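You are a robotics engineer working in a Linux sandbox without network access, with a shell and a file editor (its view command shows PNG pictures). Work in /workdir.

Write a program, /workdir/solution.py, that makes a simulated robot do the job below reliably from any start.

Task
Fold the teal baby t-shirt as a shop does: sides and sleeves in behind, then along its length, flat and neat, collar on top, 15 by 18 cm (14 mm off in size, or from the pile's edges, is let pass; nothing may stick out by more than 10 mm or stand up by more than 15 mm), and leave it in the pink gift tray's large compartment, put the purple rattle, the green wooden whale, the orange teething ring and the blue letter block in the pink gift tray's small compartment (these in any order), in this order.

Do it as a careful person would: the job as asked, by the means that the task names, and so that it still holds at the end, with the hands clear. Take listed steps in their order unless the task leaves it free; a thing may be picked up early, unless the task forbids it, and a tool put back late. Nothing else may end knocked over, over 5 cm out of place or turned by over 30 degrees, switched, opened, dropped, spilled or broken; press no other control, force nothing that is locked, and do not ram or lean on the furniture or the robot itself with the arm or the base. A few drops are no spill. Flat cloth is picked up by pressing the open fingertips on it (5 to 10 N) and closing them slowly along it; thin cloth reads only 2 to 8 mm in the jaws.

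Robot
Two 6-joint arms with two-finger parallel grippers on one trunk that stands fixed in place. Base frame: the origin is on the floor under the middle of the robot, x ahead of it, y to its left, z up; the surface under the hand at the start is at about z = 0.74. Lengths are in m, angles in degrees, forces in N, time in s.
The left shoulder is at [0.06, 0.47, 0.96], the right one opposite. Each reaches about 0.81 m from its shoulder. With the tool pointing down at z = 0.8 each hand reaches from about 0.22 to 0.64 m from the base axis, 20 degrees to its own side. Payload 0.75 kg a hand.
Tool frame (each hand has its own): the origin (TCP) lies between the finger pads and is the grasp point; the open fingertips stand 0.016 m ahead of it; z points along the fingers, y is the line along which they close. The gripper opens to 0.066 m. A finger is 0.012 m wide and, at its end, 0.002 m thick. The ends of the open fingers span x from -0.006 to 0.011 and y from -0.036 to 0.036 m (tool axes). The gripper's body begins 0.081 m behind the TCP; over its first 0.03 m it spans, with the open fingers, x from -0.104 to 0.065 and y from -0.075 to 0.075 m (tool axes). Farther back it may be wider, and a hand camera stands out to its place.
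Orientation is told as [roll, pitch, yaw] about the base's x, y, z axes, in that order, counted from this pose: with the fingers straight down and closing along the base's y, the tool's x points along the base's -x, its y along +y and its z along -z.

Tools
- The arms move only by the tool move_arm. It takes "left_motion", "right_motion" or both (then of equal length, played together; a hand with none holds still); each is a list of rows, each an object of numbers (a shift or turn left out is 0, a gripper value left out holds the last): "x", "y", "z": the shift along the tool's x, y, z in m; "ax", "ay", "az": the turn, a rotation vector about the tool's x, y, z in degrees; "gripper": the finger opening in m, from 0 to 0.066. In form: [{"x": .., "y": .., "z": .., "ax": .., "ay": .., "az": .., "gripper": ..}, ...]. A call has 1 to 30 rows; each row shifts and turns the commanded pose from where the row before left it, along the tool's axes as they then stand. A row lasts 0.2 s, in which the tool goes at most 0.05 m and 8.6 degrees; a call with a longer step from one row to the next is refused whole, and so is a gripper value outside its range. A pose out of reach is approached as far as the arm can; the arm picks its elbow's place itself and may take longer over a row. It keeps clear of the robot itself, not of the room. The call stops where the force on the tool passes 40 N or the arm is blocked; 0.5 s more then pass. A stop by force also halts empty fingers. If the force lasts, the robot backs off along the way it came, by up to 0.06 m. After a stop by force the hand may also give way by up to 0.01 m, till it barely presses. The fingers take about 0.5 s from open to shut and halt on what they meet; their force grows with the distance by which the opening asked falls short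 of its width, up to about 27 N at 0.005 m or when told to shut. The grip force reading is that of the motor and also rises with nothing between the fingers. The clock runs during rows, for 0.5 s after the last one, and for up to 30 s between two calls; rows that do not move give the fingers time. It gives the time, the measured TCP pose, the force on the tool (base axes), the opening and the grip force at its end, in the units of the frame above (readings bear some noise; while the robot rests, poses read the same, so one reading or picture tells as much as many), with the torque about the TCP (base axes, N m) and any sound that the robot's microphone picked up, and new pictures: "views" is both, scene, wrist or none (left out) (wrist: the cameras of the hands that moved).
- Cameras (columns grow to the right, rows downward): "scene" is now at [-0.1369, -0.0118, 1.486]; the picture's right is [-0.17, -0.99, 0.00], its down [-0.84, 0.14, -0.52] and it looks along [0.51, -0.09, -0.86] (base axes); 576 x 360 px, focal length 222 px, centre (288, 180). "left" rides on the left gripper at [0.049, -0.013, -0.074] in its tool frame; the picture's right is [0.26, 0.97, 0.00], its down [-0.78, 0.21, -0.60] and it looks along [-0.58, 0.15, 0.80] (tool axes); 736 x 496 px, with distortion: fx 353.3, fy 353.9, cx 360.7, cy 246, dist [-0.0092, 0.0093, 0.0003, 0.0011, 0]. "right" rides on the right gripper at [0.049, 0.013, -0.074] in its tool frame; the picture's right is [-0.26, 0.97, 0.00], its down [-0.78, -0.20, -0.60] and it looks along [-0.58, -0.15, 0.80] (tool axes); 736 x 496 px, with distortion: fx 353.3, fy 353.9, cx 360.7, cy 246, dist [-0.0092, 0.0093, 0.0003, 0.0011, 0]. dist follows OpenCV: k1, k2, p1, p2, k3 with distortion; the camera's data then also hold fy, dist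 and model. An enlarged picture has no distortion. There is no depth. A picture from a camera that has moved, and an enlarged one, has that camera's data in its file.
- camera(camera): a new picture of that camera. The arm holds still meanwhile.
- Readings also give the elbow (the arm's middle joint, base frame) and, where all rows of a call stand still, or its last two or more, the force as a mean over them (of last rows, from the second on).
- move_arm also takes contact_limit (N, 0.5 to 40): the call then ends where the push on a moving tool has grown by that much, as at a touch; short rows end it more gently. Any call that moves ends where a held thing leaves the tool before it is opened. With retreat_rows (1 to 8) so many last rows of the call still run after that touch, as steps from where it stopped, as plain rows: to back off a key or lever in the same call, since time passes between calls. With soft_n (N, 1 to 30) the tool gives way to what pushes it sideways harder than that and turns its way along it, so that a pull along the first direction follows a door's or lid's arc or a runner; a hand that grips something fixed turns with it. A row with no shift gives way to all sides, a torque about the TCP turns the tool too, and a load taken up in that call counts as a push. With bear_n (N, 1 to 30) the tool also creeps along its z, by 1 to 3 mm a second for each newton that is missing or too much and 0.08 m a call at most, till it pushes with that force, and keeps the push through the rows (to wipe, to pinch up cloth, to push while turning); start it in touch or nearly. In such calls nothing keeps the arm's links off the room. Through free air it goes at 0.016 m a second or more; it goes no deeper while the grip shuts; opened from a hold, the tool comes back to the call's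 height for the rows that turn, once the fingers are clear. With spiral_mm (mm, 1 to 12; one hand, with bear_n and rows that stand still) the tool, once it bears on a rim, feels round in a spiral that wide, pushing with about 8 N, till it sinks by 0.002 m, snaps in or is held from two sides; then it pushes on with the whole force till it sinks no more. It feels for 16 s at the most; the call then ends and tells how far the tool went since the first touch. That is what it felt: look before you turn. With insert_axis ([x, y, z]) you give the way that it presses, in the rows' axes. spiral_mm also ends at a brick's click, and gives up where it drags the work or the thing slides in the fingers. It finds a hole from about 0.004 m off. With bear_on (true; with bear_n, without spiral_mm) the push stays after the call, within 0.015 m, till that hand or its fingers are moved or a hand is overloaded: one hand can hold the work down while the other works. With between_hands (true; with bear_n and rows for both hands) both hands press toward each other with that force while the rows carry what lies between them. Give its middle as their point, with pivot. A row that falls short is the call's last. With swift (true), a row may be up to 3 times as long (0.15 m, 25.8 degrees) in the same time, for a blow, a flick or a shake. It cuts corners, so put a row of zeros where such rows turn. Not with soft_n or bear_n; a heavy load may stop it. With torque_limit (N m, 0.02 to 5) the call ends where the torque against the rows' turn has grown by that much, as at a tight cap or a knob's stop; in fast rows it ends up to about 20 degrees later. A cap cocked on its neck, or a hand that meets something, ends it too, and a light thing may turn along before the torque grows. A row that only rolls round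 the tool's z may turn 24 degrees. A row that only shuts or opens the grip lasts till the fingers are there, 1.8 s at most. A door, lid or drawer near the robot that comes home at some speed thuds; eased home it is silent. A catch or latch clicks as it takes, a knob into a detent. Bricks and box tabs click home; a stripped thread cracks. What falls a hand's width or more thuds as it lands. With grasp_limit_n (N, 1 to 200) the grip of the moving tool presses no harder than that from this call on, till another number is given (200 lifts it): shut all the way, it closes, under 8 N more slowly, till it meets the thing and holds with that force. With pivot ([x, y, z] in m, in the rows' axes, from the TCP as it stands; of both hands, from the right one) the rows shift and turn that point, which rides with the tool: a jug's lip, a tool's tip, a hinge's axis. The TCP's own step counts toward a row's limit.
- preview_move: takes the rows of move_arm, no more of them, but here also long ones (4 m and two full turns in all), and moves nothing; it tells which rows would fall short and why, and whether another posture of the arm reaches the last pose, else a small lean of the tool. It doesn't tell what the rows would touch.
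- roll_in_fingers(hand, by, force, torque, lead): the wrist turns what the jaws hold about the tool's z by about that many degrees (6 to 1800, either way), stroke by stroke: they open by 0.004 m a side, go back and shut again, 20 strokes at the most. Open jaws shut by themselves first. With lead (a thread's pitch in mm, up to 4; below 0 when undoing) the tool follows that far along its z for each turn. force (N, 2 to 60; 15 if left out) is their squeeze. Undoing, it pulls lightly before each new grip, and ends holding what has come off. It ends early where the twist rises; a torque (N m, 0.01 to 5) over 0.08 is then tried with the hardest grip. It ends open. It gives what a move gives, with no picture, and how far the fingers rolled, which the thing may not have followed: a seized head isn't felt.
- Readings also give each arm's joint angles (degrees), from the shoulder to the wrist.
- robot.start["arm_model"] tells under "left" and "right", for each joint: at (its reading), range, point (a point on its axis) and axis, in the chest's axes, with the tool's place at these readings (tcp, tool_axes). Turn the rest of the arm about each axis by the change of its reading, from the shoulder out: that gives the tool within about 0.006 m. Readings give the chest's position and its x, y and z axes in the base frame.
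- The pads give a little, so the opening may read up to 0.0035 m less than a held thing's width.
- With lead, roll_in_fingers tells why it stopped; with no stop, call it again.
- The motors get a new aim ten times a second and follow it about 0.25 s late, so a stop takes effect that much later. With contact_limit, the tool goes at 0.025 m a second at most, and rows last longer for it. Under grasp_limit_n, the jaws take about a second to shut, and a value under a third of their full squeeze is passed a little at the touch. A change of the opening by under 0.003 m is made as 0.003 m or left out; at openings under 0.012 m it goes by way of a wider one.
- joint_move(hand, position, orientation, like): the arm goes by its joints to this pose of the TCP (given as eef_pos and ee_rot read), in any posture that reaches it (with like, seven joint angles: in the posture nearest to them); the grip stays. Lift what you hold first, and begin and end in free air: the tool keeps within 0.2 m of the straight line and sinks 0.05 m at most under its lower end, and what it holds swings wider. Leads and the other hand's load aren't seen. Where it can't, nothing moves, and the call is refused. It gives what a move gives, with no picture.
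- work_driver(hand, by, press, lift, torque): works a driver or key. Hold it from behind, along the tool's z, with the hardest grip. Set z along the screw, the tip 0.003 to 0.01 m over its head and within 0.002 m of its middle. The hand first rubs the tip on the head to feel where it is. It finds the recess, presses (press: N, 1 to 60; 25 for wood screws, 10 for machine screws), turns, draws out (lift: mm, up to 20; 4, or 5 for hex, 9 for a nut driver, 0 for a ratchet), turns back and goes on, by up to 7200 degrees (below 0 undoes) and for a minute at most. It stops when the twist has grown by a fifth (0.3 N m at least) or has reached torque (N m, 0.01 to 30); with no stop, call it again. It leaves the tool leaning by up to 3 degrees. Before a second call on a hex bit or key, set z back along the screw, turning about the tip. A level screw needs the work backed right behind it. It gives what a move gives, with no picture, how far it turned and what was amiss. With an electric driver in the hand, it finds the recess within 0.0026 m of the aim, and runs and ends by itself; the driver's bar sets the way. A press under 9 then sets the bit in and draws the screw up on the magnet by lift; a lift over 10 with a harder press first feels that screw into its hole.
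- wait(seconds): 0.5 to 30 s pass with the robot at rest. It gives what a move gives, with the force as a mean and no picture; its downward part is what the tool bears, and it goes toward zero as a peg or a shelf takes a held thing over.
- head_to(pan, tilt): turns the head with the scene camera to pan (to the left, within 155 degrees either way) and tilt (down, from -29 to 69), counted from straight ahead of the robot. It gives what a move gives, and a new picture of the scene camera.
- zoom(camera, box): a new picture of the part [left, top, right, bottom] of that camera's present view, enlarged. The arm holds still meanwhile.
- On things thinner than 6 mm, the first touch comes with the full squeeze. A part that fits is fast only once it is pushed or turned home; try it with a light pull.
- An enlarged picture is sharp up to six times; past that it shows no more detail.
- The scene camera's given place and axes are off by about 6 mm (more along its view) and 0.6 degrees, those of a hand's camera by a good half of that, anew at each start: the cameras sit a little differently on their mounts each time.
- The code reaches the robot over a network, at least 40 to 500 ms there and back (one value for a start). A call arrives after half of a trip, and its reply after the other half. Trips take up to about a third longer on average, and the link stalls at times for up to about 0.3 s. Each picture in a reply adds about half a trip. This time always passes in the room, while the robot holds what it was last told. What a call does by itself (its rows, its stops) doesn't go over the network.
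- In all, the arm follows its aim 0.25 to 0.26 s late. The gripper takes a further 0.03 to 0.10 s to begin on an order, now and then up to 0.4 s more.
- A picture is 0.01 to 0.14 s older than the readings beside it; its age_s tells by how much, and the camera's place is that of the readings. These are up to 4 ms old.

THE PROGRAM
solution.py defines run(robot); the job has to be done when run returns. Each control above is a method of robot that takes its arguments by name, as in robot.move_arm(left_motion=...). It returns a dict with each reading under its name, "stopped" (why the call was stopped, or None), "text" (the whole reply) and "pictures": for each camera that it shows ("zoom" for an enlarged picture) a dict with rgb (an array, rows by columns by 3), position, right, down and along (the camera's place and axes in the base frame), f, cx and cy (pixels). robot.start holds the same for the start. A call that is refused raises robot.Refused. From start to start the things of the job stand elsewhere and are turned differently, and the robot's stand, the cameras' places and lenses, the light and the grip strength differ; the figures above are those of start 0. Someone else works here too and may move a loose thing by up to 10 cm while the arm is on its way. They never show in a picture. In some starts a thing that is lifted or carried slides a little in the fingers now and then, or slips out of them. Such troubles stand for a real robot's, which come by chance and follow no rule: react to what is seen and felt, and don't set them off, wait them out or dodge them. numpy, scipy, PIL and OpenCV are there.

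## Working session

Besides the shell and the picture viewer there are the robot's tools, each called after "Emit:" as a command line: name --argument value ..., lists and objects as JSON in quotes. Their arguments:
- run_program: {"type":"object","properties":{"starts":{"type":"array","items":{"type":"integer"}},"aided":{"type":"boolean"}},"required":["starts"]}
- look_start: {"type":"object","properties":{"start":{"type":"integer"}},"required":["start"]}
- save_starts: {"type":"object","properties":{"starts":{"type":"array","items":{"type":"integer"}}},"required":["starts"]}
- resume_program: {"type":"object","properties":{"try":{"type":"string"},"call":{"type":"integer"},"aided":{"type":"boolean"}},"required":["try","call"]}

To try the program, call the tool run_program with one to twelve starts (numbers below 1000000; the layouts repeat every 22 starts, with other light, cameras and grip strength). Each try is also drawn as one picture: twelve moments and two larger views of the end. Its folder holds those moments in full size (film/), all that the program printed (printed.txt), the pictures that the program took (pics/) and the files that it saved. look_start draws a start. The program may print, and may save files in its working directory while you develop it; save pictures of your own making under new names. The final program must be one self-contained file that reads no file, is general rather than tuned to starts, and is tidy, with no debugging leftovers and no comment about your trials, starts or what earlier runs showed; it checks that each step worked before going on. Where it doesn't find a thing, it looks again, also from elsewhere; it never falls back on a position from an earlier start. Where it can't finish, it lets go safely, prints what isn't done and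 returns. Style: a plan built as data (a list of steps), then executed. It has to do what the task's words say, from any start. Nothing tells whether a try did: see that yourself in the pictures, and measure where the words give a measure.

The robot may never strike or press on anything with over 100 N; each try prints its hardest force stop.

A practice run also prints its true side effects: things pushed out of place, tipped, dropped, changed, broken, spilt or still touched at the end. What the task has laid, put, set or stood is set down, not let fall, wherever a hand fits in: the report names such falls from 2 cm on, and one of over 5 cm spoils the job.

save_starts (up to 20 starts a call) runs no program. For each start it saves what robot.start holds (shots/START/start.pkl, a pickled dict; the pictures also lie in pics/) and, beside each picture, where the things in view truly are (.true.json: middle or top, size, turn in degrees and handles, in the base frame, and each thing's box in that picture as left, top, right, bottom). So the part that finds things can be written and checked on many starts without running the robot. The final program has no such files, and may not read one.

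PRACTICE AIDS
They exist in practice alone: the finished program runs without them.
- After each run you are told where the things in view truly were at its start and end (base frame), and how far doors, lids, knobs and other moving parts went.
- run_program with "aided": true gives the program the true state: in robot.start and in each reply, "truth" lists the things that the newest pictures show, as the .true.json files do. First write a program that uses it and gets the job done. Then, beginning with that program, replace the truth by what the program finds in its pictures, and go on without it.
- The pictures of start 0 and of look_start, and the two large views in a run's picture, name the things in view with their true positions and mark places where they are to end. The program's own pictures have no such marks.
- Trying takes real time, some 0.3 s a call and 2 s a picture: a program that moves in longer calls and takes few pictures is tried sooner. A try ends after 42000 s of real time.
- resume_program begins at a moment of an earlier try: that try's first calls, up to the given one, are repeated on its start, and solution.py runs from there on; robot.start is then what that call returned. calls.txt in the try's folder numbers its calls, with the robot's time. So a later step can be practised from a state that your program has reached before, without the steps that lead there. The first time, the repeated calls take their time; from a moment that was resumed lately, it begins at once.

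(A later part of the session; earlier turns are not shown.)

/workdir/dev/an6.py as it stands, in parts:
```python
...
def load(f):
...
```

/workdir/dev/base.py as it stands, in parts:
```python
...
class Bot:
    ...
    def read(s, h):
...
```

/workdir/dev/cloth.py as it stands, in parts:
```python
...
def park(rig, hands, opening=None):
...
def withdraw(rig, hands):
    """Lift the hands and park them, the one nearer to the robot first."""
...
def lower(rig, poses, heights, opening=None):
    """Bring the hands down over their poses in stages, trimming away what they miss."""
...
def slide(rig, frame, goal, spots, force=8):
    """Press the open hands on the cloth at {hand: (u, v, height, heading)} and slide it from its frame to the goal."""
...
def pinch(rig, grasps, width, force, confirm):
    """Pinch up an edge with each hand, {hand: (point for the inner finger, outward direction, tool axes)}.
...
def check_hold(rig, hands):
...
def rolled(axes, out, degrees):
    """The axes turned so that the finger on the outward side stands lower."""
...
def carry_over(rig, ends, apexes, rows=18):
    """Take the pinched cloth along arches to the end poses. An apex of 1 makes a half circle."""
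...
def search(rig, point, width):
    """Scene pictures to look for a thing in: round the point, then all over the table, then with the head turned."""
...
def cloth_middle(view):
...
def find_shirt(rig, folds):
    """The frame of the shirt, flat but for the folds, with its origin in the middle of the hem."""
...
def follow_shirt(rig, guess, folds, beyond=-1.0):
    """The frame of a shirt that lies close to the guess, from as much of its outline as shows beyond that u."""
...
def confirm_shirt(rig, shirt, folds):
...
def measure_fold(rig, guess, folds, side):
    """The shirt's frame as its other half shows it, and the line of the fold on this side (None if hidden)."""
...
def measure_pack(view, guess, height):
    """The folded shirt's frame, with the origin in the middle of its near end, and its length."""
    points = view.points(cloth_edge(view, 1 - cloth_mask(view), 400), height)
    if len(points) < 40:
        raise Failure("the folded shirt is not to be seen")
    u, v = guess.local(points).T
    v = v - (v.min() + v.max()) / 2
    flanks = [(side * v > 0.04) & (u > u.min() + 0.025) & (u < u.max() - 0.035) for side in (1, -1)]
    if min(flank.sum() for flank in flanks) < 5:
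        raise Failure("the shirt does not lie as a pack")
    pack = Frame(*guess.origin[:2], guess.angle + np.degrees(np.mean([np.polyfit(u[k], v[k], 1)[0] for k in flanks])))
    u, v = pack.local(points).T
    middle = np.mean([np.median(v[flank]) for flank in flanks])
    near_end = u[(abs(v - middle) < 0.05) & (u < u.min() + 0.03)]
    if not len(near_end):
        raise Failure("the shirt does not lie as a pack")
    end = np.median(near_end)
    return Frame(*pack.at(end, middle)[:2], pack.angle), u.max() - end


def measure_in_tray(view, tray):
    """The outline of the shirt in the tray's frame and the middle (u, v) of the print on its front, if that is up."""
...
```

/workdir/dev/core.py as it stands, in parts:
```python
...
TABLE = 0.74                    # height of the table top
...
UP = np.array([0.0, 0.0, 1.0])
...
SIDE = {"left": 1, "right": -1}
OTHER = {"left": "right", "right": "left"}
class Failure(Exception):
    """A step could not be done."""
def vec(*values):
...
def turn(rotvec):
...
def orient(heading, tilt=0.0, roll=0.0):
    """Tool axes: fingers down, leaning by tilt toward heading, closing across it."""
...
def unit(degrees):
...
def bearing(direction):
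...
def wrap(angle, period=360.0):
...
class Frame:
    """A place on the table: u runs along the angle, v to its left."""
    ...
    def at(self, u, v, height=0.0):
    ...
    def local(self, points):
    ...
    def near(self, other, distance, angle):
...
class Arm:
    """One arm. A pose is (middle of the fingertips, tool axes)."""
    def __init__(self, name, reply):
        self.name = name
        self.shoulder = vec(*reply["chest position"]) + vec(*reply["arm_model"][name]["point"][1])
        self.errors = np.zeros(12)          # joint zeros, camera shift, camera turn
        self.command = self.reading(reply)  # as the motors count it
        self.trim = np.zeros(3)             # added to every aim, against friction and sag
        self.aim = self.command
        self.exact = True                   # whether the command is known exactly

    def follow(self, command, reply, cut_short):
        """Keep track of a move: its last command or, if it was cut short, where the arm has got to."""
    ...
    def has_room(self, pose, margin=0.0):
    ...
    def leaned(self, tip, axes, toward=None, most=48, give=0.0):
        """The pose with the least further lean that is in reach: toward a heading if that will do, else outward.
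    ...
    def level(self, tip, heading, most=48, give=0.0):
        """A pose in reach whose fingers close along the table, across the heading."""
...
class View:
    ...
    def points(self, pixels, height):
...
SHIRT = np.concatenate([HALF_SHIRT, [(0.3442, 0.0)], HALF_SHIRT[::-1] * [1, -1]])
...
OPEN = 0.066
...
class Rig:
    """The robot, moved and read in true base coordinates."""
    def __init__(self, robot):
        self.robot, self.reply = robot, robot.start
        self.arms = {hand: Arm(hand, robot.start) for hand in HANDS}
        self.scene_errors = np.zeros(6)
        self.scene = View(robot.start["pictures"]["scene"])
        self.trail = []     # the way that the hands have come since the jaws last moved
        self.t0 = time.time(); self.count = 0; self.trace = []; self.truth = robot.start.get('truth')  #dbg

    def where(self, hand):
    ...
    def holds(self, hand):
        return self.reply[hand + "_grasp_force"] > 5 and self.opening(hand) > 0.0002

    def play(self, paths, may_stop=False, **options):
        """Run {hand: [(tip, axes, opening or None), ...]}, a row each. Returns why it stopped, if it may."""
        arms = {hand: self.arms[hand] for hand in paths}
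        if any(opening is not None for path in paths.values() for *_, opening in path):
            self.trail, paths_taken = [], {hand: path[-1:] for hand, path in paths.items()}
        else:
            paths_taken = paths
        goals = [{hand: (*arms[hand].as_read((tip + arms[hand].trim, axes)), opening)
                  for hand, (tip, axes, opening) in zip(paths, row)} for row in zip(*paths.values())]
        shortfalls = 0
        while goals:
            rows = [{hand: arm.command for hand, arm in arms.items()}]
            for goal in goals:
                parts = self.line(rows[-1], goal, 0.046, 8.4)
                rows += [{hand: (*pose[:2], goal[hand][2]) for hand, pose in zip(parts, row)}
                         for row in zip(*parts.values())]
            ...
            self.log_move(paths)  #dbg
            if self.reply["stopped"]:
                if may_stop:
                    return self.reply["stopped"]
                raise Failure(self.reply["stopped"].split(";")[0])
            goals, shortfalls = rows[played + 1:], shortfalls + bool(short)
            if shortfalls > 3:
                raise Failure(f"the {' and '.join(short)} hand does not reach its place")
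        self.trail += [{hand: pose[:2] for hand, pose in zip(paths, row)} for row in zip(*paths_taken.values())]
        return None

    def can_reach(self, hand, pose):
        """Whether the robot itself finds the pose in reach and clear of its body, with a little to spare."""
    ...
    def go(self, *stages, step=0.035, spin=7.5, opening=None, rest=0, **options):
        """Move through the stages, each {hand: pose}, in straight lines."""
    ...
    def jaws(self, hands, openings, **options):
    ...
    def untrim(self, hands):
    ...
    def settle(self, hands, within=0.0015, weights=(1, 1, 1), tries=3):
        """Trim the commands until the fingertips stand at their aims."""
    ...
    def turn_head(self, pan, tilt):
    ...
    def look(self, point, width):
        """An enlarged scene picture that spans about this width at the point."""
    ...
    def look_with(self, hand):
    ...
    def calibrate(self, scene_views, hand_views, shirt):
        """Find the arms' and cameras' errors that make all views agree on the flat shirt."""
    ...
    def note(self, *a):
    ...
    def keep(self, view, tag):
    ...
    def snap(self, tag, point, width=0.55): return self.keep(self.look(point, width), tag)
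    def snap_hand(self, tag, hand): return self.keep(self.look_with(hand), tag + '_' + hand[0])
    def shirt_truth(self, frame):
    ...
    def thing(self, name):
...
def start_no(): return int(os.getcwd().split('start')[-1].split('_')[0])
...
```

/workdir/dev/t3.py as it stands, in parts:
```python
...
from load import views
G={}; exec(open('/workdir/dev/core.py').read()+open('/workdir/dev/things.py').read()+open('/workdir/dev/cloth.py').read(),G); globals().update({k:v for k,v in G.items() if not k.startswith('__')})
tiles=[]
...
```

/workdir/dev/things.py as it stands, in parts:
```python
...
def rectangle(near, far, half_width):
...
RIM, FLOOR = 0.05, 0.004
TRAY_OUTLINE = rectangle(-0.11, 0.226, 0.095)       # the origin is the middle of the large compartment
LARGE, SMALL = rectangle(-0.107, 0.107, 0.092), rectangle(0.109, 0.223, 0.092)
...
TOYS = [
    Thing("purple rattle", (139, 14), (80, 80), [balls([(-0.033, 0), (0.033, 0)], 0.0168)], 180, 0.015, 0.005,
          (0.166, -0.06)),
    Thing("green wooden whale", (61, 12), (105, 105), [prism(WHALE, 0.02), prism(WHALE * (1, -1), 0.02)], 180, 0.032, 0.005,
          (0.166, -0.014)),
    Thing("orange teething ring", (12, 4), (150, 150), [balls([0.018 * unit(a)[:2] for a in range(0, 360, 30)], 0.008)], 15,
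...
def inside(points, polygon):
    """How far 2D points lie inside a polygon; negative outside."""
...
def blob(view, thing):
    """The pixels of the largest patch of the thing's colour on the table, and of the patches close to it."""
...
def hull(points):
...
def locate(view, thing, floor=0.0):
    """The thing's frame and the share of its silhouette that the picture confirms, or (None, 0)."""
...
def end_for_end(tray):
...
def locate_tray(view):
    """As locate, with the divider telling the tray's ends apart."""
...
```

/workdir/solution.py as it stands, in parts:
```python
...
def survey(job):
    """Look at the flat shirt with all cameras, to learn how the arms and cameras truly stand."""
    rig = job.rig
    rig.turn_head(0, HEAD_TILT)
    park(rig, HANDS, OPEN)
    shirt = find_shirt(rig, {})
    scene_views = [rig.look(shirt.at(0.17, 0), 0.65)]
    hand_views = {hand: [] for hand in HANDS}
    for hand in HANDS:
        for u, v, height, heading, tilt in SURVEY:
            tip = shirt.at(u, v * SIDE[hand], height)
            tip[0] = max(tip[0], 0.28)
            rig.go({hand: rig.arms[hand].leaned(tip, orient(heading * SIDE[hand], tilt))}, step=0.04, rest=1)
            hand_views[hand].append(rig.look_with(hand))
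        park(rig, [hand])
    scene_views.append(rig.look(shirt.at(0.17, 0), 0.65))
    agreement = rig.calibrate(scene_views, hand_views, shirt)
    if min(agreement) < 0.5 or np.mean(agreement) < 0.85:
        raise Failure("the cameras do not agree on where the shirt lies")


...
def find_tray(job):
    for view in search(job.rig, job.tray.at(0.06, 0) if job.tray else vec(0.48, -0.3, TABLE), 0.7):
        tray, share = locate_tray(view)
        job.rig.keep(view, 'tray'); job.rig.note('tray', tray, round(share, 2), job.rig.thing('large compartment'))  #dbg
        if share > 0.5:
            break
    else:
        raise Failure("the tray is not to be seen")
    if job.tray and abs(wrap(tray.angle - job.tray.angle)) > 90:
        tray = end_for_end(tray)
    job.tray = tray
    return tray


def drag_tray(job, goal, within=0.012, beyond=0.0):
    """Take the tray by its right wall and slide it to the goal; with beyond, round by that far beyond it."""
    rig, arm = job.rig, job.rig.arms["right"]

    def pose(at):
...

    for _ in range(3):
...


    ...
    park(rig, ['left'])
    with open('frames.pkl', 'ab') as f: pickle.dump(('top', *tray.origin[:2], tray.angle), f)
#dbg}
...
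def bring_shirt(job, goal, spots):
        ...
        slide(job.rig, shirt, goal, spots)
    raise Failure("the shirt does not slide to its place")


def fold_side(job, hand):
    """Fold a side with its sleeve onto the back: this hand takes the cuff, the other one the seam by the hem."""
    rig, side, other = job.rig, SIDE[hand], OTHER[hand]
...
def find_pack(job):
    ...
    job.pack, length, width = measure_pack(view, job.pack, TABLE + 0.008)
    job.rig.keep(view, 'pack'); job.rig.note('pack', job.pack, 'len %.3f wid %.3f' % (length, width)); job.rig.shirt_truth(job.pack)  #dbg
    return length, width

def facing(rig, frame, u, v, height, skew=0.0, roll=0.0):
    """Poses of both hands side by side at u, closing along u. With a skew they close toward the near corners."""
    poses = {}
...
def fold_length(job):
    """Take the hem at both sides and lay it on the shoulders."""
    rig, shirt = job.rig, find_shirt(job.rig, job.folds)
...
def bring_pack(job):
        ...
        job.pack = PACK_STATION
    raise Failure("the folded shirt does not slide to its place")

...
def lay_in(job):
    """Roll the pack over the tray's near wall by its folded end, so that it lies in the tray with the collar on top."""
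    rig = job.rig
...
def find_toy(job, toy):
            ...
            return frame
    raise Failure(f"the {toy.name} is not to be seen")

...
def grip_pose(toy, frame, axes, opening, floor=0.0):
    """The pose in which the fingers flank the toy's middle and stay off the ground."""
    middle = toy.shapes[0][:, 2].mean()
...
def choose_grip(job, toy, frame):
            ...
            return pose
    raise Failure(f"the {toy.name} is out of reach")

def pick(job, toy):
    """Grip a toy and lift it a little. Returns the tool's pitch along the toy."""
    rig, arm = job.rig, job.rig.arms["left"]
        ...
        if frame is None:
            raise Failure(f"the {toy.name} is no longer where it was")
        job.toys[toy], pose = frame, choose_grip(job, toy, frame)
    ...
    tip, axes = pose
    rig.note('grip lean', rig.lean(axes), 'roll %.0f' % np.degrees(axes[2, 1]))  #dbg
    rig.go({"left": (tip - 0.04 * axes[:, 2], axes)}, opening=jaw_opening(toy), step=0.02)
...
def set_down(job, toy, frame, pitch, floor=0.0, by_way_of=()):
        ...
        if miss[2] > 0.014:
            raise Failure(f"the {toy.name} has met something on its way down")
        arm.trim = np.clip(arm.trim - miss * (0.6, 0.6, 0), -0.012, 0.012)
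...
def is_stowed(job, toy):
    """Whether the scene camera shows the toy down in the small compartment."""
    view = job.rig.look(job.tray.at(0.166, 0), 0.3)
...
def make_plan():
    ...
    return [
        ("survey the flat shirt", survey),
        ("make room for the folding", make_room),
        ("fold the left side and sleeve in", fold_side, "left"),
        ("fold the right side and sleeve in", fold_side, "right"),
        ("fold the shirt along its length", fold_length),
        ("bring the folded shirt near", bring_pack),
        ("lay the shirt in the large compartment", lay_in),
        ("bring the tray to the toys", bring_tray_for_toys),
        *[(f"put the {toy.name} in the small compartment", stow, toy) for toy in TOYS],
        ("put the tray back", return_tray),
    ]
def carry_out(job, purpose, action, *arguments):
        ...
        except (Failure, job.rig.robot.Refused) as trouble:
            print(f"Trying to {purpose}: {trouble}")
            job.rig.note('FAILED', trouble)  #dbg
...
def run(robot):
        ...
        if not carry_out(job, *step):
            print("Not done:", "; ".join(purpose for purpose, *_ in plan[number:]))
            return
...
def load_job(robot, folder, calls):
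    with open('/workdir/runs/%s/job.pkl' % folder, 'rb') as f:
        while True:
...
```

```bash
cd /workdir && python3 - <<'F'
p='dev/core.py'; s=open(p).read()
def rep(a,b):
    global s
    assert s.count(a)==1,(s.count(a),a)
    s=s.replace(a,b)
rep('''        return self.reply[hand + "_grasp_force"] > 5 and self.opening(hand) > 0.0002
''','''        return self.arms[hand].shut and self.opening(hand) > 0.0002
''')
rep('''        if any(opening is not None for path in paths.values() for *_, opening in path):
            self.trail, paths_taken = [], {hand: path[-1:] for hand, path in paths.items()}
        else:
            paths_taken = paths
''','''        way = [{hand: pose[:2] for hand, pose in zip(paths, row)} for row in zip(*paths.values())]
        for hand, path in paths.items():
            if path[-1][2] is not None:
                arms[hand].shut, self.trail, way = path[-1][2] == 0, [], way[-1:]
''')
rep('''        self.trail += [{hand: pose[:2] for hand, pose in zip(paths, row)} for row in zip(*paths_taken.values())]
''','''        self.trail += way
''')
rep('''        self.exact = True                   # whether the command is known exactly
''','''        self.exact = True                   # whether the command is known exactly
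        self.shut = False                   # whether the jaws are told to shut
''')
open(p,'w').write(s)
F
cat > dev/job.py <<'F'


# ---------------------------------------------------------------- the work

HEAD_TILT = 52
ATTEMPTS = 4
PACK_LENGTH = 0.18

# Where the things are brought so that both hands reach them.
FOLD_STATION = {"left": Frame(0.31, -0.071, 22), "right": Frame(0.301, 0.071, -9)}
PACK_STATION = Frame(0.287, 0.0, -2)
TRAY_FOR_TOYS = Frame(0.33, 0.07, 0)
TRAY_LANE = -0.345


@dataclass
class Job:
    """What is known of the work so far. The frames are as last seen."""
    rig: Rig
    attempt: int = 0                            # at the present step
    agreement: float = 0.0                      # among the cameras
    folds: dict = field(default_factory=dict)   # side: line of its fold
    toys: dict = field(default_factory=dict)    # toy: frame
    shirt: Frame = None
    pack: Frame = None
    tray: Frame = None
    home: Frame = None                          # where the tray belongs


# Places over the shirt from which the left hand's camera sees its outline: u, v, height, heading, tilt.
SURVEY = [(0.03, 0.19, 0.19, -40, 0), (0.03, 0.0, 0.13, 5, 0), (0.15, 0.09, 0.09, -30, 0),
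          (0.21, 0.19, 0.11, -95, 0), (0.17, 0.0, 0.11, -50, 22)]


def survey(job):
    """Look at the flat shirt with all cameras, to learn how the arms and cameras truly stand."""
    rig = job.rig
    rig.turn_head(0, HEAD_TILT)
    park(rig, HANDS, OPEN)
    shirt = job.shirt = find_shirt(rig, {})
    scene_views = [rig.look(shirt.at(0.17, 0), 0.65)]
    hand_views = {hand: [] for hand in HANDS}
    for hand in HANDS:
        for u, v, height, heading, tilt in SURVEY:
            tip = shirt.at(u, v * SIDE[hand], height)
            tip[0] = max(tip[0], 0.28)
            rig.go({hand: rig.arms[hand].leaned(tip, orient(heading * SIDE[hand], tilt))}, step=0.04, rest=1)
            hand_views[hand].append(rig.look_with(hand))
        park(rig, [hand])
    scene_views.append(rig.look(shirt.at(0.17, 0), 0.65))
    shares = rig.calibrate(scene_views, hand_views, shirt)
    job.agreement = min(np.mean(shares), min(shares) + 0.35)


def cameras_agree(job):
    return job.agreement > 0.85


# ---- the tray

def note_tray(job, tray):
    """Take note of the tray's frame. Once it is known, its ends keep their meaning."""
    job.tray = end_for_end(tray) if job.tray and abs(wrap(tray.angle - job.tray.angle)) > 90 else tray
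    job.home = job.home or job.tray
    return job.tray


def find_tray(job):
    for view in search(job.rig, job.tray.at(0.06, 0) if job.tray else vec(0.48, -0.3, TABLE), 0.7):
        tray, share = locate_tray(view)
        job.rig.keep(view, 'tray'); job.rig.note('tray', tray, round(share, 2), job.rig.thing('large compartment'))  #dbg
        if share > 0.5:
            return note_tray(job, tray)
    raise Failure("the tray is not to be seen")


def follow_tray(job):
    """The tray's frame while the hands hide a part of it."""
    view = job.rig.look(job.tray.at(0.06, 0), 0.7)
    tray, share = locate_tray(view)
    job.rig.keep(view, 'ftray'); job.rig.note('ftray', tray, round(share, 2), 'was', job.tray)  #dbg
    return note_tray(job, tray) if share > 0.35 else job.tray


def drag_tray(job, goal, within=0.012, beyond=0.0):
    """Take the tray by its right wall and slide it to the goal; with beyond, round by that far beyond it."""
    rig, arm = job.rig, job.rig.arms["right"]

    def pose(at):
        return {"right": arm.level(at.at(0.04, -0.0935, 0.03), at.angle)}

    for _ in range(3):
        tray = find_tray(job)
        if tray.near(goal, within, 4):
            return
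        lower(rig, pose(tray), [0.055, 0.032], 0.03)
        if follow_tray(job).near(tray, 0.01, 4):
            rig.go(pose(tray), step=0.01)
            rig.jaws(["right"], [0.015, 0.0, 0.0], grasp_limit_n=15)
            if 0.001 < rig.opening("right") < 0.008:
                sides = (goal.local(tray.origin)[1], 0) if beyond else ()
                way = [tray, *[Frame(*goal.at(beyond, v)[:2], goal.angle) for v in sides], goal]
                rig.go(*[pose(a.toward(b, k)) for a, b in zip(way, way[1:]) for k in (1 / 3, 2 / 3, 1)],
                       step=0.016, spin=3)
                rig.settle(["right"], 0.003, (1, 1, 0), 1)
                job.tray = goal
            rig.jaws(["right"], [0.024, 0.024], grasp_limit_n=200)
        withdraw(rig, ["right"])
    find_tray(job)


def tray_is_aside(job):
    return find_tray(job).carry(TRAY_OUTLINE)[:, 1].max() < TRAY_LANE + 0.115


def move_tray_aside(job):
    if find_tray(job).carry(TRAY_OUTLINE)[:, 1].max() > TRAY_LANE + 0.105:
        drag_tray(job, Frame(np.clip(job.tray.origin[0], 0.36, 0.5), TRAY_LANE, 0))


def bring_tray_to_toys(job):
    drag_tray(job, TRAY_FOR_TOYS)
#dbg{
    rig, tray = job.rig, job.tray
    for u, v in ((0.02, 0.0), (-0.005, 0.015), (-0.03, -0.01)):
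        rig.go({'left': rig.arms['left'].leaned(tray.at(u, v, 0.2), orient(tray.angle, -20))}, step=0.04, rest=1, opening=OPEN); rig.snap_hand('top', 'left')
    rig.snap('side', tray.at(0, 0), 0.35); rig.shirt_truth(tray)
    park(rig, ['left'])
    with open('frames.pkl', 'ab') as f: pickle.dump(('top', *tray.origin[:2], tray.angle), f)
#dbg}


def tray_is_by_toys(job):
    return find_tray(job).near(TRAY_FOR_TOYS, 0.025, 8)


def return_tray(job):
    if job.home:
        drag_tray(job, job.home, 0.015)


def tray_is_home(job):
    return job.home is None or find_tray(job).near(job.home, 0.03, 8)


# ---- the shirt

FOLD_AT = vec(0.03, 0.24)           # where along the shirt a side fold is measured: by the hem, by the sleeve
HALF_WIDTH = vec(0.062, 0.072)      # to aim at there; the folds give a little when the pack is lifted, most at the hem
BEND = vec(0.014, 0.021)            # cloth that the fold's bend takes up there

# The way of the hem to the shoulders: u, height, share of the skew. Its top sets where the fold falls.
HEM_WAY = [(0.15, 0.168, 0), (0.21, 0.162, 0), (0.279, 0.125, -0.4), (0.329, 0.07, -0.8), (0.352, 0.026, -1)]

# Skew and roll of the hands for pinching an end of the cloth, the preferred ones first.
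HEM_STANCES = [(0, 8), (8, 8), (16, 8), (24, 8)]
FOLD_STANCES = [(8, 15), (16, 15), (16, 11), (16, 7), (16, 3)]


def bring_shirt(job, goal, spots):
    for within in (0.012, 0.018, 0.025):
        job.shirt = find_shirt(job.rig, job.folds)
        if job.shirt.near(goal, within, 4):
            return job.shirt
        slide(job.rig, job.shirt, goal, spots)
    raise Failure("the shirt does not slide to its place")


def fold_side(job, hand):
    """Fold a side with its sleeve onto the back: this hand takes the cuff, the other one the seam by the hem."""
    rig, side, other = job.rig, SIDE[hand], OTHER[hand]
    if job.folds:
        beside_flap = 2 * np.polyval(job.folds[-side], 0.07) - 0.139
        shirt = bring_shirt(job, FOLD_STATION[hand], {other: (0.07, -side * beside_flap, 0.005, 90 * side),
                                                      hand: (0.25, 0.1 * side, 0.005, -45 * side)})
        shirt, line = measure_fold(rig, shirt, job.folds, -side)
        job.folds[-side] = job.folds[-side] if line is None else line
        wanted = HALF_WIDTH + np.clip(HALF_WIDTH - np.polyval(job.folds[-side], FOLD_AT), -0.003, 0.003)
    else:
        shirt = bring_shirt(job, FOLD_STATION[hand], {h: (0.19, 0.09 * SIDE[h], 0.004, -45 * SIDE[h]) for h in HANDS})
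        wanted = HALF_WIDTH
    depth = 0.016 + 0.003 * job.attempt
    grasps, pinched = {}, {}
    for h, (u, v), skew in ((other, (0.018, 0.1356), 0), (hand, (0.229, 0.197), 32)):
        out = unit(shirt.angle + side * (90 + skew))
        point = shirt.at(u, side * v, 0.002) - out * depth
        axes = rolled(orient(shirt.angle + side * skew), out, 8)
        grasps[h] = point, out, rig.arms[h].leaned(point + 0.01 * out, axes, shirt.angle)[1]
        pinched[h] = shirt.local(point)

    def ends(high, short=(0, 0)):
        (hem_u, hem_v), (cuff_u, cuff_v) = pinched[other], pinched[hand]
        across, high = 2 * wanted + BEND + short, high + (0.006 if job.folds else 0)
        seam = shirt.at(hem_u, side * across[0] - hem_v, 0.018 + high)
        cuff = shirt.at(cuff_u, side * across[1] - cuff_v, 0.013 + high)
        return {other: (seam, rolled(rig.arms[other].level(seam, shirt.angle)[1], side * shirt.v, -25)),
                hand: rig.arms[hand].level(cuff, shirt.angle - 32 * side, 42, 0.012)}

    pinch(rig, grasps, depth + 0.007, 6, lambda: confirm_shirt(rig, shirt, job.folds))
    carry_over(rig, ends(0.016, (0.012, 0.018)), {other: 0.93, hand: 0.83 if job.folds else 0.78})
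    shirt = job.shirt = measure_fold(rig, shirt, job.folds, side)[0]
    rig.note('wanted', wanted, 'miss', [np.round([m @ shirt.u * 1000, m @ shirt.v * side * 1000]) for m in [pose[0] - rig.where(h)[0] for h, pose in ends(0).items()]])  #dbg
    rig.go(ends(0.016), step=0.008)
    rig.settle(HANDS, 0.003, (1, 1, 0), 1)
    rig.go(ends(0), step=0.008)
    rig.jaws(HANDS, [0.012, 0.016, 0.016])
    withdraw(rig, HANDS)


def side_is_folded(job, hand):
    job.shirt, line = measure_fold(job.rig, job.shirt, job.folds, SIDE[hand])
    job.rig.shirt_truth(job.shirt)  #dbg
    if line is None or not np.all(abs(np.polyval(line, FOLD_AT) - HALF_WIDTH) < 0.03):
        return False
    job.folds[SIDE[hand]] = line
    return True


def facing(rig, frame, u, v, height, skew=0.0, roll=0.0):
    """Poses of both hands side by side at u, closing along u. With a skew they close toward the near corners."""
    poses = {}
    for hand in HANDS:
        heading = frame.angle - (90 + skew) * SIDE[hand]
        axes = rolled(orient(heading, 30), unit(heading - 90 * SIDE[hand]), roll)
        poses[hand] = rig.arms[hand].leaned(frame.at(u, v + 0.045 * SIDE[hand], height), axes, frame.angle, give=0.015)
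    return poses


def pinch_near_end(job, frame, v, depth, height, stances, confirm):
    """Pinch up the near end of the cloth with both hands, in the first stance that keeps them off the robot."""
    rig, depth = job.rig, depth + 0.003 * job.attempt
    for skew, roll in stances:
        if all(rig.arms[hand].has_room(pose, 0.003 * job.attempt)
               for hand, pose in facing(rig, frame, depth / 2 - 0.005, v, height, skew, roll).items()):
            break
    grasps = {hand: (tip, -unit(frame.angle - skew * SIDE[hand]), axes)
              for hand, (tip, axes) in facing(rig, frame, depth, v, height, skew, roll).items()}
    pinch(rig, grasps, depth + 0.008, 7, confirm)
    rig.note('skew', skew, roll)  #dbg
    return skew


def fold_length(job):
    """Take the hem at both sides and lay it on the shoulders."""
    rig, shirt = job.rig, find_shirt(job.rig, job.folds)
    job.pack = Frame(*shirt.at(0.175, 0)[:2], shirt.angle)
    hem, shoulders = np.polyval(job.folds[1] - job.folds[-1], [0.01, 0.33]) / 2
    skew = pinch_near_end(job, shirt, hem, 0.022, 0.008, HEM_STANCES, lambda: confirm_shirt(rig, shirt, job.folds))
    rig.go(facing(rig, shirt, 0.025, hem, 0.09, skew), step=0.012)
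    shirt = follow_shirt(rig, shirt, job.folds, 0.13)
    job.pack = Frame(*shirt.at(0.175, 0)[:2], shirt.angle)
    rig.go(*[facing(rig, shirt, u, shoulders + 0.001, height, skew * share) for u, height, share in HEM_WAY], step=0.014)
    check_hold(rig, HANDS)
    rig.settle(HANDS, 0.003, (1, 1, 0), 1)
    rig.snap('laid', shirt.at(0.27, 0), 0.4); rig.shirt_truth(shirt)  #dbg
    rig.jaws(HANDS, [0.014, 0.03, 0.03])
    rig.go({hand: rig.arms[hand].leaned(tip + vec(0, 0.015 * SIDE[hand], 0.07), axes, give=0.015)
            for hand in HANDS for tip, axes in [rig.arms[hand].aim]}, step=0.02)
    park(rig, HANDS)


def find_pack(job):
    """Find the folded shirt on the table. Returns its length."""
    for view in search(job.rig, job.pack.at(0.09, 0), 0.7):
        middle = cloth_middle(view)
        if middle is not None:
            guess = Frame(*(middle - PACK_LENGTH / 2 * job.pack.u)[:2], job.pack.angle)
            view = job.rig.look(middle, 0.45)
            job.pack, length = measure_pack(view, guess, TABLE + 0.008)
            job.rig.keep(view, 'pack'); job.rig.note('pack', job.pack, 'len %.3f' % length); job.rig.shirt_truth(job.pack)  #dbg
            return length
    raise Failure("the folded shirt is not to be seen")


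def is_a_pack(job):
    return job.pack is not None and find_pack(job) < PACK_LENGTH + 0.045


def bring_pack(job):
    """Slide the folded shirt close to the robot. Returns its length."""
    for _ in range(4):
        length = find_pack(job)
        if inside(job.tray.local(job.pack.at(length / 2, 0)), TRAY_OUTLINE)[0] > 0:
            raise Failure("the shirt lies on the tray, but not as it should")
        if job.pack.near(PACK_STATION, 0.012, 6):
            return length
        slide(job.rig, job.pack, PACK_STATION, {"left": (0.08, 0.012, 0.014, -45)})
        job.pack = PACK_STATION
    raise Failure("the folded shirt does not slide to its place")


# The way of the pack's folded end over the rim and down into the tray: u, height, share of the skew.
TO_THE_RIM = [(-0.13, 0.115, 0), (-0.06, 0.115, 0.25), (-0.015, 0.1, 0.5), (0.022, 0.074, 0.8)]
DOWN_IN = [(0.048, 0.048, 1), (0.066, 0.031, 1)]
END_SKEW = -16


def lay_in(job):
    """Roll the pack over the tray's near wall by its folded end, so that it lies in the tray with the collar on top."""
    rig, length = job.rig, bring_pack(job)
    drag_tray(job, Frame(*job.pack.at(length + 0.112, 0)[:2], job.pack.angle), 0.008, 0.025)
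    length, pack = find_pack(job), job.pack

    def confirm():
        if not follow_tray(job).near(Frame(*pack.at(length + 0.112, 0)[:2], pack.angle), 0.018, 8):
            raise Failure("the tray does not stand right behind the shirt")

    skew = pinch_near_end(job, pack, 0, 0.024, 0.011, FOLD_STANCES, confirm)
    rig.go(facing(rig, pack, 0.02, 0, 0.05, skew), facing(rig, pack, 0.07, 0, 0.11), step=0.012)
    for way in (TO_THE_RIM, DOWN_IN):
        check_hold(rig, HANDS)
        rig.snap('half' if way is TO_THE_RIM else 'rim', job.tray.at(-0.06, 0, 0.05), 0.45); rig.shirt_truth(job.tray)  #dbg
        tray = follow_tray(job)
        rig.go(*[facing(rig, tray, u, 0, height, END_SKEW * share) for u, height, share in way], step=0.012)
    rig.settle(HANDS, 0.003, (1, 1, 0), 1)
    rig.snap('in', tray.at(0, 0), 0.4); rig.shirt_truth(tray)  #dbg
    u, height, _ = DOWN_IN[-1]
    rig.play({hand: [(*facing(rig, tray, u + 0.15 * opening, 0, height + 0.2 * opening, END_SKEW)[hand], opening)
                     for opening in (0.014, 0.024, 0.032, 0.032)] for hand in HANDS})
    rig.untrim(HANDS)
    rig.go(facing(rig, tray, u + 0.005, 0, 0.08, END_SKEW), facing(rig, tray, u - 0.01, 0, 0.13, END_SKEW), step=0.012)
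    park(rig, HANDS)


def look_into_tray(job):
    tray = find_tray(job)
    view = job.rig.look(tray.at(0, 0), 0.35)
    job.rig.keep(view, 'done'); job.rig.shirt_truth(tray)  #dbg
    return measure_in_tray(view, tray)


def lies_in_tray(job):
    """Whether the shirt lies within the large compartment with its front, and so its collar, on top."""
    outline, print_middle = look_into_tray(job)
    job.rig.note('in tray', print_middle, np.round(outline.min(0), 3), np.round(outline.max(0), 3))  #dbg
    return print_middle is not None and outline[:, 0].min() > -0.1 and inside(outline, LARGE).min() > -0.03


def bulges(job):
    """For each hand's side of the shirt in the tray: how far it reaches from the middle and where (u, middle's v)."""
    outline, middle = look_into_tray(job)
    if middle is None:
        raise Failure("the front of the shirt is not to be seen")
    u, v = outline[outline[:, 0] < middle[0] + 0.03].T
    reaches = {hand: SIDE[hand] * (v - middle[1]) for hand in HANDS}
    job.rig.note('bulges', np.round(middle * 1000), {hand: (round(reach.max() * 1000), round(u[reach > reach.max() - 0.003].mean() * 1000)) for hand, reach in reaches.items()})  #dbg
    return {hand: (reach.max(), u[reach > reach.max() - 0.003].mean(), middle[1]) for hand, reach in reaches.items()}


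def tuck_in(job):
    """Where a lower layer shows beside the pack, sweep it under with one finger; the other stays outside the wall."""
    rig, gap = job.rig, 0.04
    for hand, (reach, u, middle) in bulges(job).items():
        if reach < 0.081:
            continue
        side, tray = SIDE[hand], job.tray

        def pose(v, height):
            tip = tray.at(np.clip(u, -0.075, 0.04), side * (v + gap / 2), height)
            return {hand: rig.arms[hand].level(tip, tray.angle)}

        lower(rig, pose(0.089, 0.007), [0.06, 0.035, 0.02], gap)
        rig.go(pose(0.089, 0.007), step=0.006)
        rig.settle([hand], 0.002, (0, 0, 1), 1)
        rig.go(pose(max(side * middle + 0.066 - 0.003 * job.attempt, 0.056), 0.007), step=0.005)
        rig.settle([hand], 0.002, (1, 1, 0), 1)
        rig.snap_hand('t1', hand)  #dbg
        rig.go(pose(0.084, 0.012), pose(0.084, 0.07), step=0.008)
        withdraw(rig, [hand])


def is_neat(job):
    return all(reach < 0.084 for reach, *_ in bulges(job).values())


# ---- the toys

OVERHANG = 0.19     # up to this x the robot's front overhangs the table
COMPARTMENTS = [(LARGE, FLOOR + 0.026), (SMALL, FLOOR)]     # with the height of what a toy lies on there

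# The outlines on the table that have to be free of toys.
SHIRT_SPACE = [*[station.carry(SHIRT) for station in FOLD_STATION.values()],
               PACK_STATION.carry(rectangle(0, PACK_LENGTH + 0.36, 0.125))]
TRAY_SPACE = [TRAY_FOR_TOYS.carry(rectangle(-0.123, 0.239, 0.108))]


def footprint(toy, frame):
    return hull(frame.carry(toy.shapes[0])[:, :2])


def ground(job, frame):
    """The height of what a toy lies on at this place."""
    return sum(height for room, height in COMPARTMENTS if inside(job.tray.local(frame.origin), room)[0] > 0)


def locate_toy(job, view, toy):
    frame, share = locate(view, toy)
    return locate(view, toy, ground(job, frame)) if frame and ground(job, frame) else (frame, share)


def find_toy(job, toy):
    """Look for a toy with the scene camera, and with the left hand's where the robot or the tray hides it."""
    rig = job.rig
    last = job.toys[toy].origin if toy in job.toys else vec(0.45, 0.35, TABLE)
    for view in search(rig, last, 0.8):
        frame, _ = locate(view, toy)
        if frame:
            view = rig.look(frame.origin, 0.3)
            job.toys[toy] = locate_toy(job, view, toy)[0] or frame
            rig.keep(view, toy.name.split()[-1]); rig.note(toy.name, job.toys[toy], rig.thing(toy.name))  #dbg
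            return
    for x, y in ((0.27, 0.5), (0.27, 0.36), (0.27, 0.22), (0.27, 0.08), (0.45, 0.08), (0.6, 0.15), (0.58, 0.4)):
        rig.go({"left": rig.arms["left"].leaned(vec(x, y, TABLE + 0.13), orient(0, -25))},
               opening=OPEN, step=0.04, rest=1)
        frame, _ = locate_toy(job, rig.look_with("left"), toy)
        if frame:
            job.toys[toy] = frame
            return
    raise Failure(f"the {toy.name} is not to be seen")


def jaw_opening(toy):
    return min(OPEN, toy.width + 0.024)


def grip_pose(toy, frame, axes, opening, floor):
    """The pose in which the fingers flank the toy's middle and stay off the ground."""
    middle = toy.shapes[0][:, 2].mean()
    height = max(toy.grip, 0.002 + abs(axes[2, 1]) * opening / 2 + abs(axes[2, 0]) * 0.008)
    return frame.at(0, 0, floor + middle) + axes[:, 2] * (middle - height) / -axes[2, 2], axes


def choose_grip(job, toy):
    """The most upright pose in reach for gripping the toy, with the fingers clear of the other toys and the walls."""
    arm, opening, frame, tray = job.rig.arms["left"], jaw_opening(toy), job.toys[toy], job.tray
    floor, azimuth, options = ground(job, frame), bearing(frame.origin - arm.shoulder), []
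    others = [footprint(other, seen) for other, seen in job.toys.items() if other is not toy]
    borders = [(outline, np.sign(inside(frame.origin[:2], outline)[0]))
               for outline in (tray.carry(LARGE)[:, :2], tray.carry(SMALL)[:, :2])] + [(other, -1) for other in others]
    for heading, skew, lean in product(frame.angle + np.arange(0, 360, toy.period),
                                       (0, -20, 20) if toy.period > 45 else (0,), range(0, 49, 3)):
        twist = abs(wrap(heading - azimuth))
        for toward in {azimuth, 180, heading + skew, heading + skew + 180} if twist < 115 else ():
            axes = turn(np.radians(lean) * unit(toward - 90)) @ orient(heading + skew)
            pose = grip_pose(toy, frame, axes, opening, floor)
            fingers = [(pose[0] + side * (opening / 2 + 0.004) * axes[:, 1])[:2] for side in (1, -1)]
            crowding = max(0.014 - min((sign * inside(fingers, outline)).min() for outline, sign in borders), 0)
            cost = max(lean, 3 * lean - 66) + abs(skew) + 90 * abs(axes[2, 1]) + 3000 * crowding + twist / 15
            options.append((cost, pose))
    for _, pose in sorted(options, key=lambda option: option[0]):
        if arm.reaches(pose) and arm.has_room(pose) and job.rig.can_reach("left", pose):
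            return pose
    raise Failure(f"the {toy.name} is out of reach")


def check_grip(rig, toy):
    if not 0.55 * toy.width < rig.opening("left") < toy.width + 0.01:
        raise Failure(f"the hand does not hold the {toy.name}")


def pick(job, toy):
    """Grip a toy and lift it a little. Returns the tool's pitch along the toy."""
    rig, arm = job.rig, job.rig.arms["left"]
    pose = choose_grip(job, toy)
    for _ in range(4):
        tip, axes = pose
        hover = tip + 0.03 * UP - 0.045 * axes[:, 2]
        if arm.has_room((hover + 0.025 * axes[:, 0], axes)):
            hover = hover + 0.025 * axes[:, 0]
        hover[0] = max(hover[0], OVERHANG + 0.03)
        rig.go({"left": arm.leaned(hover + 0.04 * UP, axes)}, {"left": arm.leaned(hover, axes)},
               opening=OPEN, step=0.04, rest=1)
        view = rig.look_with("left")
        frame, share = locate_toy(job, view, toy)
        rig.keep(view, 'hover'); rig.note('hover', frame, round(share, 2))  #dbg
        if frame is None:
            raise Failure(f"the {toy.name} is no longer where it was")
        job.toys[toy] = frame
        pose = choose_grip(job, toy)
        if share > 0.6 and np.linalg.norm(pose[0] - tip) < 0.015:
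            break
    tip, axes = pose
    rig.note('grip lean', rig.lean(axes), 'roll %.0f' % np.degrees(axes[2, 1]))  #dbg
    rig.go({"left": (tip - 0.04 * axes[:, 2], axes)}, opening=jaw_opening(toy), step=0.02)
    rig.settle(["left"], 0.002, (1, 1, 0), 1)
    rig.go({"left": pose}, step=0.008)
    rig.settle(["left"], 0.003, tries=1)
    rig.jaws(["left"], [toy.width + 0.006, 0.0, 0.0], grasp_limit_n=20)
    rig.untrim(["left"])
    tip = tip + vec(max(OVERHANG + 0.01 - footprint(toy, frame)[:, 0].min(), 0), 0, 0)
    rig.go(*[{"left": arm.leaned(tip + height * UP, axes)} for height in (0.004, 0.03)], step=0.015)
    rig.snap_hand('held', 'left')  #dbg
    check_grip(rig, toy)
    return np.degrees(np.arcsin(-axes[2, 0]))


def carry(job, toy, frame, pitch, by_way_of=()):
    """Carry the gripped toy over the points until it is above the frame. Returns the pose for setting it down."""
    rig, arm, floor = job.rig, job.rig.arms["left"], ground(job, frame)
    axes = arm.leaned(frame.at(0, 0, floor + toy.grip), orient(frame.angle, pitch))[1]
    pose = grip_pose(toy, frame, axes, toy.width, floor)
    way = [arm.aim, *[(point, axes) for point in by_way_of], pose]
    rig.go(*[{"left": arm.leaned(vec(*point[:2], pose[0][2] + 0.08), turned)} for point, turned in way], step=0.025)
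    rig.settle(["left"], 0.002, (1, 1, 0), 2)
    rig.snap('over', pose[0], 0.3)  #dbg
    check_grip(rig, toy)
    return pose


def set_down(job, toy, pose):
    """Lower the toy until it rests, let go and lift the hand, a little outward as the joints draw it inward."""
    rig, arm, (tip, axes) = job.rig, job.rig.arms["left"], pose
    for height in (0.03, 0.012, 0.0):
        rig.go({"left": (tip + height * UP, axes)}, step=0.01)
        miss = rig.where("left")[0] - arm.aim[0]
        if miss[2] > 0.014:
            raise Failure(f"the {toy.name} has met something on its way down")
        arm.trim = np.clip(arm.trim - miss * (0.6, 0.6, 0), -0.012, 0.012)
    rig.settle(["left"], 0.002, (0, 0, 1), 1)
    rig.snap_hand('down', 'left')  #dbg
    rig.jaws(["left"], [min(OPEN, rig.opening("left") + 0.012)] * 2, grasp_limit_n=200)
    clear = tip - 0.03 * axes[:, 2] + 0.007 * unit(bearing(tip - arm.shoulder))
    rig.go(*[{"left": arm.leaned(clear + height * UP, axes)} for height in (0.0, 0.07)], step=0.015)
    rig.untrim(["left"])


def set_aside(job, toy, pitch):
    """Set the gripped toy down in the nearest place left of the work space that is well clear of the other toys."""
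    def cost(spot):
        room = min(-inside(spot[:2], footprint(other, seen))[0] for other, seen in job.toys.items() if other is not toy)
        return np.linalg.norm(spot - job.toys[toy].origin) - 20 * min(room, 0.07)

    spots = [vec(x, y, TABLE) for x in np.arange(0.33, 0.54, 0.02) for y in np.arange(0.33, 0.52, 0.02)]
    frame = Frame(*min(spots, key=cost)[:2], 0)
    set_down(job, toy, carry(job, toy, frame, pitch))
    job.toys[toy] = frame


def toys_within(job, space):
    """Look at all toys. Returns those that lie in the space or at its edge."""
    for toy in TOYS:
        find_toy(job, toy)
    return [toy for toy in TOYS
            if any(inside(footprint(toy, job.toys[toy]), outline[:, :2]).max() > -0.012 for outline in space)]


def clear_toys(job, space):
    for toy in toys_within(job, space):
        set_aside(job, toy, pick(job, toy))
    park(job.rig, ["left"])


def is_clear(job, space):
    return not toys_within(job, space)


def is_stowed(job, toy):
    """Whether the scene camera shows the toy down in the small compartment."""
    tray = find_tray(job)
    view = job.rig.look(tray.at(0.166, 0), 0.3)
    job.rig.keep(view, 'stowed'); job.rig.note(job.rig.thing(toy.name))  #dbg
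    pixels = blob(view, toy)
    return pixels is not None and inside(tray.local(view.points(pixels.mean(0), TABLE + 0.02)), SMALL)[0] > 0.004


def stow(job, toy):
    """Put a toy in its place in the small compartment, with a new grip on the way if the first one is too slanted."""
    find_tray(job)
    find_toy(job, toy)
    pitch = pick(job, toy)
    if not -20 < pitch < 35:
        set_aside(job, toy, pitch)
        pitch = pick(job, toy)
    way = [job.tray.at(toy.place[0], 0.16)]
    for _ in range(3):
        tray = job.tray
        place = Frame(*tray.at(*toy.place)[:2], tray.angle)
        pose, way = carry(job, toy, place, np.clip(pitch, 0, 15), way), []
        if follow_tray(job).near(tray, 0.006, 3):
            break
    set_down(job, toy, pose)
    job.toys[toy] = place
    park(job.rig, ["left"])


def stow_missing(job):
    for toy in TOYS:
        if not is_stowed(job, toy):
            stow(job, toy)


def all_stowed(job):
    return all(is_stowed(job, toy) for toy in TOYS)


# ---------------------------------------------------------------- the plan

@dataclass
class Step:
    purpose: str
    action: object
    check: object           # looks whether the action has worked
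    arguments: tuple = ()
    vital: bool = True      # the later steps build on it
    always: bool = False    # it is done even after a vital step has failed


PLAN = [
    Step("survey the flat shirt", survey, cameras_agree),
    Step("move the tray aside", move_tray_aside, tray_is_aside),
    Step("clear the toys from around the shirt", clear_toys, is_clear, (SHIRT_SPACE,), vital=False),
    Step("fold the left side and sleeve in", fold_side, side_is_folded, ("left",)),
    Step("fold the right side and sleeve in", fold_side, side_is_folded, ("right",)),
    Step("fold the shirt along its length", fold_length, is_a_pack),
    Step("lay the shirt in the large compartment, collar on top", lay_in, lies_in_tray),
    Step("tuck in what sticks out of the pack", tuck_in, is_neat, vital=False),
    Step("clear the toys from the tray's way", clear_toys, is_clear, (TRAY_SPACE,), vital=False),
    Step("bring the tray to the toys", bring_tray_to_toys, tray_is_by_toys),
    *[Step(f"put the {toy.name} in the small compartment", stow, is_stowed, (toy,), vital=False) for toy in TOYS],
    Step("make sure that all toys are in", stow_missing, all_stowed, vital=False),
    Step("put the tray back", return_tray, tray_is_home, always=True),
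]


def let_go(rig):
    """Take what the hands hold back the way it came, open them and take them away."""
    if any(map(rig.holds, HANDS)) and rig.trail:
        rig.go(*rig.trail[::-1], may_stop=True)
    working = [hand for hand in HANDS if rig.where(hand)[0][2] < 0.95 or abs(rig.where(hand)[0][1]) < 0.4]
    for hand in working:
        if rig.arms[hand].shut:
            rig.jaws([hand], [min(OPEN, rig.opening(hand) + 0.016)] * 2, grasp_limit_n=200, may_stop=True)
    if working:
        withdraw(rig, working)


def attempt(job, purpose, action, *arguments):
    """The action's result, or None if it has failed."""
    try:
        return action(*arguments) or None
    except (Failure, job.rig.robot.Refused, ValueError) as trouble:
        print(f"Trying to {purpose}: {trouble}")
        job.rig.note('FAILED', repr(trouble))  #dbg
        return None


def carry_out(job, step):
    """Do a step and check it, afresh where it has not worked. Returns whether it is done."""
    for job.attempt in range(ATTEMPTS):
        job.rig.note('STEP', step.purpose, job.attempt); save_job(job, step.purpose)  #dbg
        attempt(job, step.purpose, step.action, job, *step.arguments)
        attempt(job, "take the hands away", let_go, job.rig)
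        if attempt(job, "check the step", step.check, job, *step.arguments):
            return True
        print(f"Not yet done: {step.purpose}")
    return False


def run(robot):
    job, undone = Job(Rig(robot)), []
    job, PLAN = dev_setup(robot)  #dbg
    for step in PLAN:
        blocked = any(earlier.vital for earlier in undone) and not step.always
        if blocked or not carry_out(job, step):
            undone.append(step)
    print("Not done: " + "; ".join(step.purpose for step in undone) if undone else "All steps are done.")
#dbg{
def save_job(job, purpose):
    rig = job.rig
    F = lambda f: f and (*f.origin[:2], f.angle)
    state = dict(purpose=purpose, reply={k: v for k, v in rig.reply.items() if k not in ('pictures', 'truth')}, arms={h: dict(a.__dict__) for h, a in rig.arms.items()}, scene_errors=rig.scene_errors,
                 folds=job.folds, toys={t.name: F(f) for t, f in job.toys.items()}, frames={k: F(getattr(job, k)) for k in ('shirt', 'pack', 'tray', 'home')}, calls=CALLS[0])
    with open('job.pkl', 'ab') as f: pickle.dump(state, f)
    rig.note('CALL', CALLS[0])
CALLS = [0]
class Counting:
    def __init__(self, robot): self.__dict__['robot'] = robot
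    def __getattr__(self, name):
        v = getattr(self.robot, name)
        if name in ('start', 'Refused'): return v
        def call(**kw):
            CALLS[0] += 1
            return v(**kw)
        return call
def load_job(robot, folder, calls):
    with open('/workdir/runs/%s/job.pkl' % folder, 'rb') as f:
        while True:
            st = pickle.load(f)
            if st['calls'] == calls: break
    rig = Rig.__new__(Rig); rig.robot = Counting(robot); rig.reply = st['reply']; rig.scene_errors = st['scene_errors']; CALLS[0] = calls
    rig.arms = {}
    for h, d in st['arms'].items(): rig.arms[h] = Arm.__new__(Arm); rig.arms[h].shut = False; rig.arms[h].__dict__.update(d)
    rig.t0 = time.time(); rig.count = 0; rig.truth = None; rig.trail = []
    rig.turn_head(0, HEAD_TILT)
    job = Job(rig, 0, 1.0, st['folds'], {t: Frame(*st['toys'][t.name]) for t in TOYS if t.name in st['toys']}, **{k: f and Frame(*f) for k, f in st['frames'].items()})
    return job, st['purpose']
#dbg}
F
cat > dev/mk.sh <<'F'
#!/bin/bash
# usage: mk.sh [resume_folder calls] ; extra python for dev_setup in $EXTRA ; extra file in $X ; number of steps in $N
cd /workdir
cat dev/core.py dev/things.py dev/cloth.py dev/job.py $X | sed 's/^    job, undone = Job(Rig(robot)), \[\]/    undone = []/' > solution.py
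if [ -n "$1" ]; then
cat >> solution.py <<G
def dev_setup(robot):
    job, purpose = load_job(robot, '$1_start%d' % start_no(), $2); plan = PLAN[[s.purpose for s in PLAN].index(purpose):]
G
else
cat >> solution.py <<G
def dev_setup(robot):
    job, plan = Job(Rig(robot)), PLAN; job.rig.robot = Counting(robot)
G
fi
cat >> solution.py <<G
    $EXTRA
    return job, plan[:$N]
G
python3 -m pyflakes solution.py 2>/dev/null; python3 -c "import ast;ast.parse(open('solution.py').read())"
F
cat > dev/final.sh <<'F'
#!/bin/bash
cd /workdir
cat dev/core.py dev/things.py dev/cloth.py dev/job.py | sed '/^#dbg{/,/^#dbg}/d' | grep -v '#dbg' | python3 -c "
import sys,re
s=re.sub(r'\n{4,}','\n\n\n',sys.stdin.read()).rstrip()+'\n'
open('${1:-solution.py}','w').write(s)"
python3 -c "exec(open('${1:-solution.py}').read())"
F
chmod +x dev/final.sh; dev/final.sh tmp/final.py; wc tmp/final.py; awk 'length>120' tmp/final.py; python3 -m pyflakes tmp/final.py
```

```text
 1497  8412 69235 tmp/final.py
    Thing("green wooden whale", (61, 12), (105, 105), [prism(WHALE, 0.02), prism(WHALE * (1, -1), 0.02)], 180, 0.032, 0.005,
    Thing("orange teething ring", (12, 4), (150, 150), [balls([0.018 * unit(a)[:2] for a in range(0, 360, 30)], 0.008)], 15,
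    rig.go(*[facing(rig, shirt, u, shoulders + 0.001, height, skew * share) for u, height, share in HEM_WAY], step=0.014)
python3.13: No module named pyflakes
```

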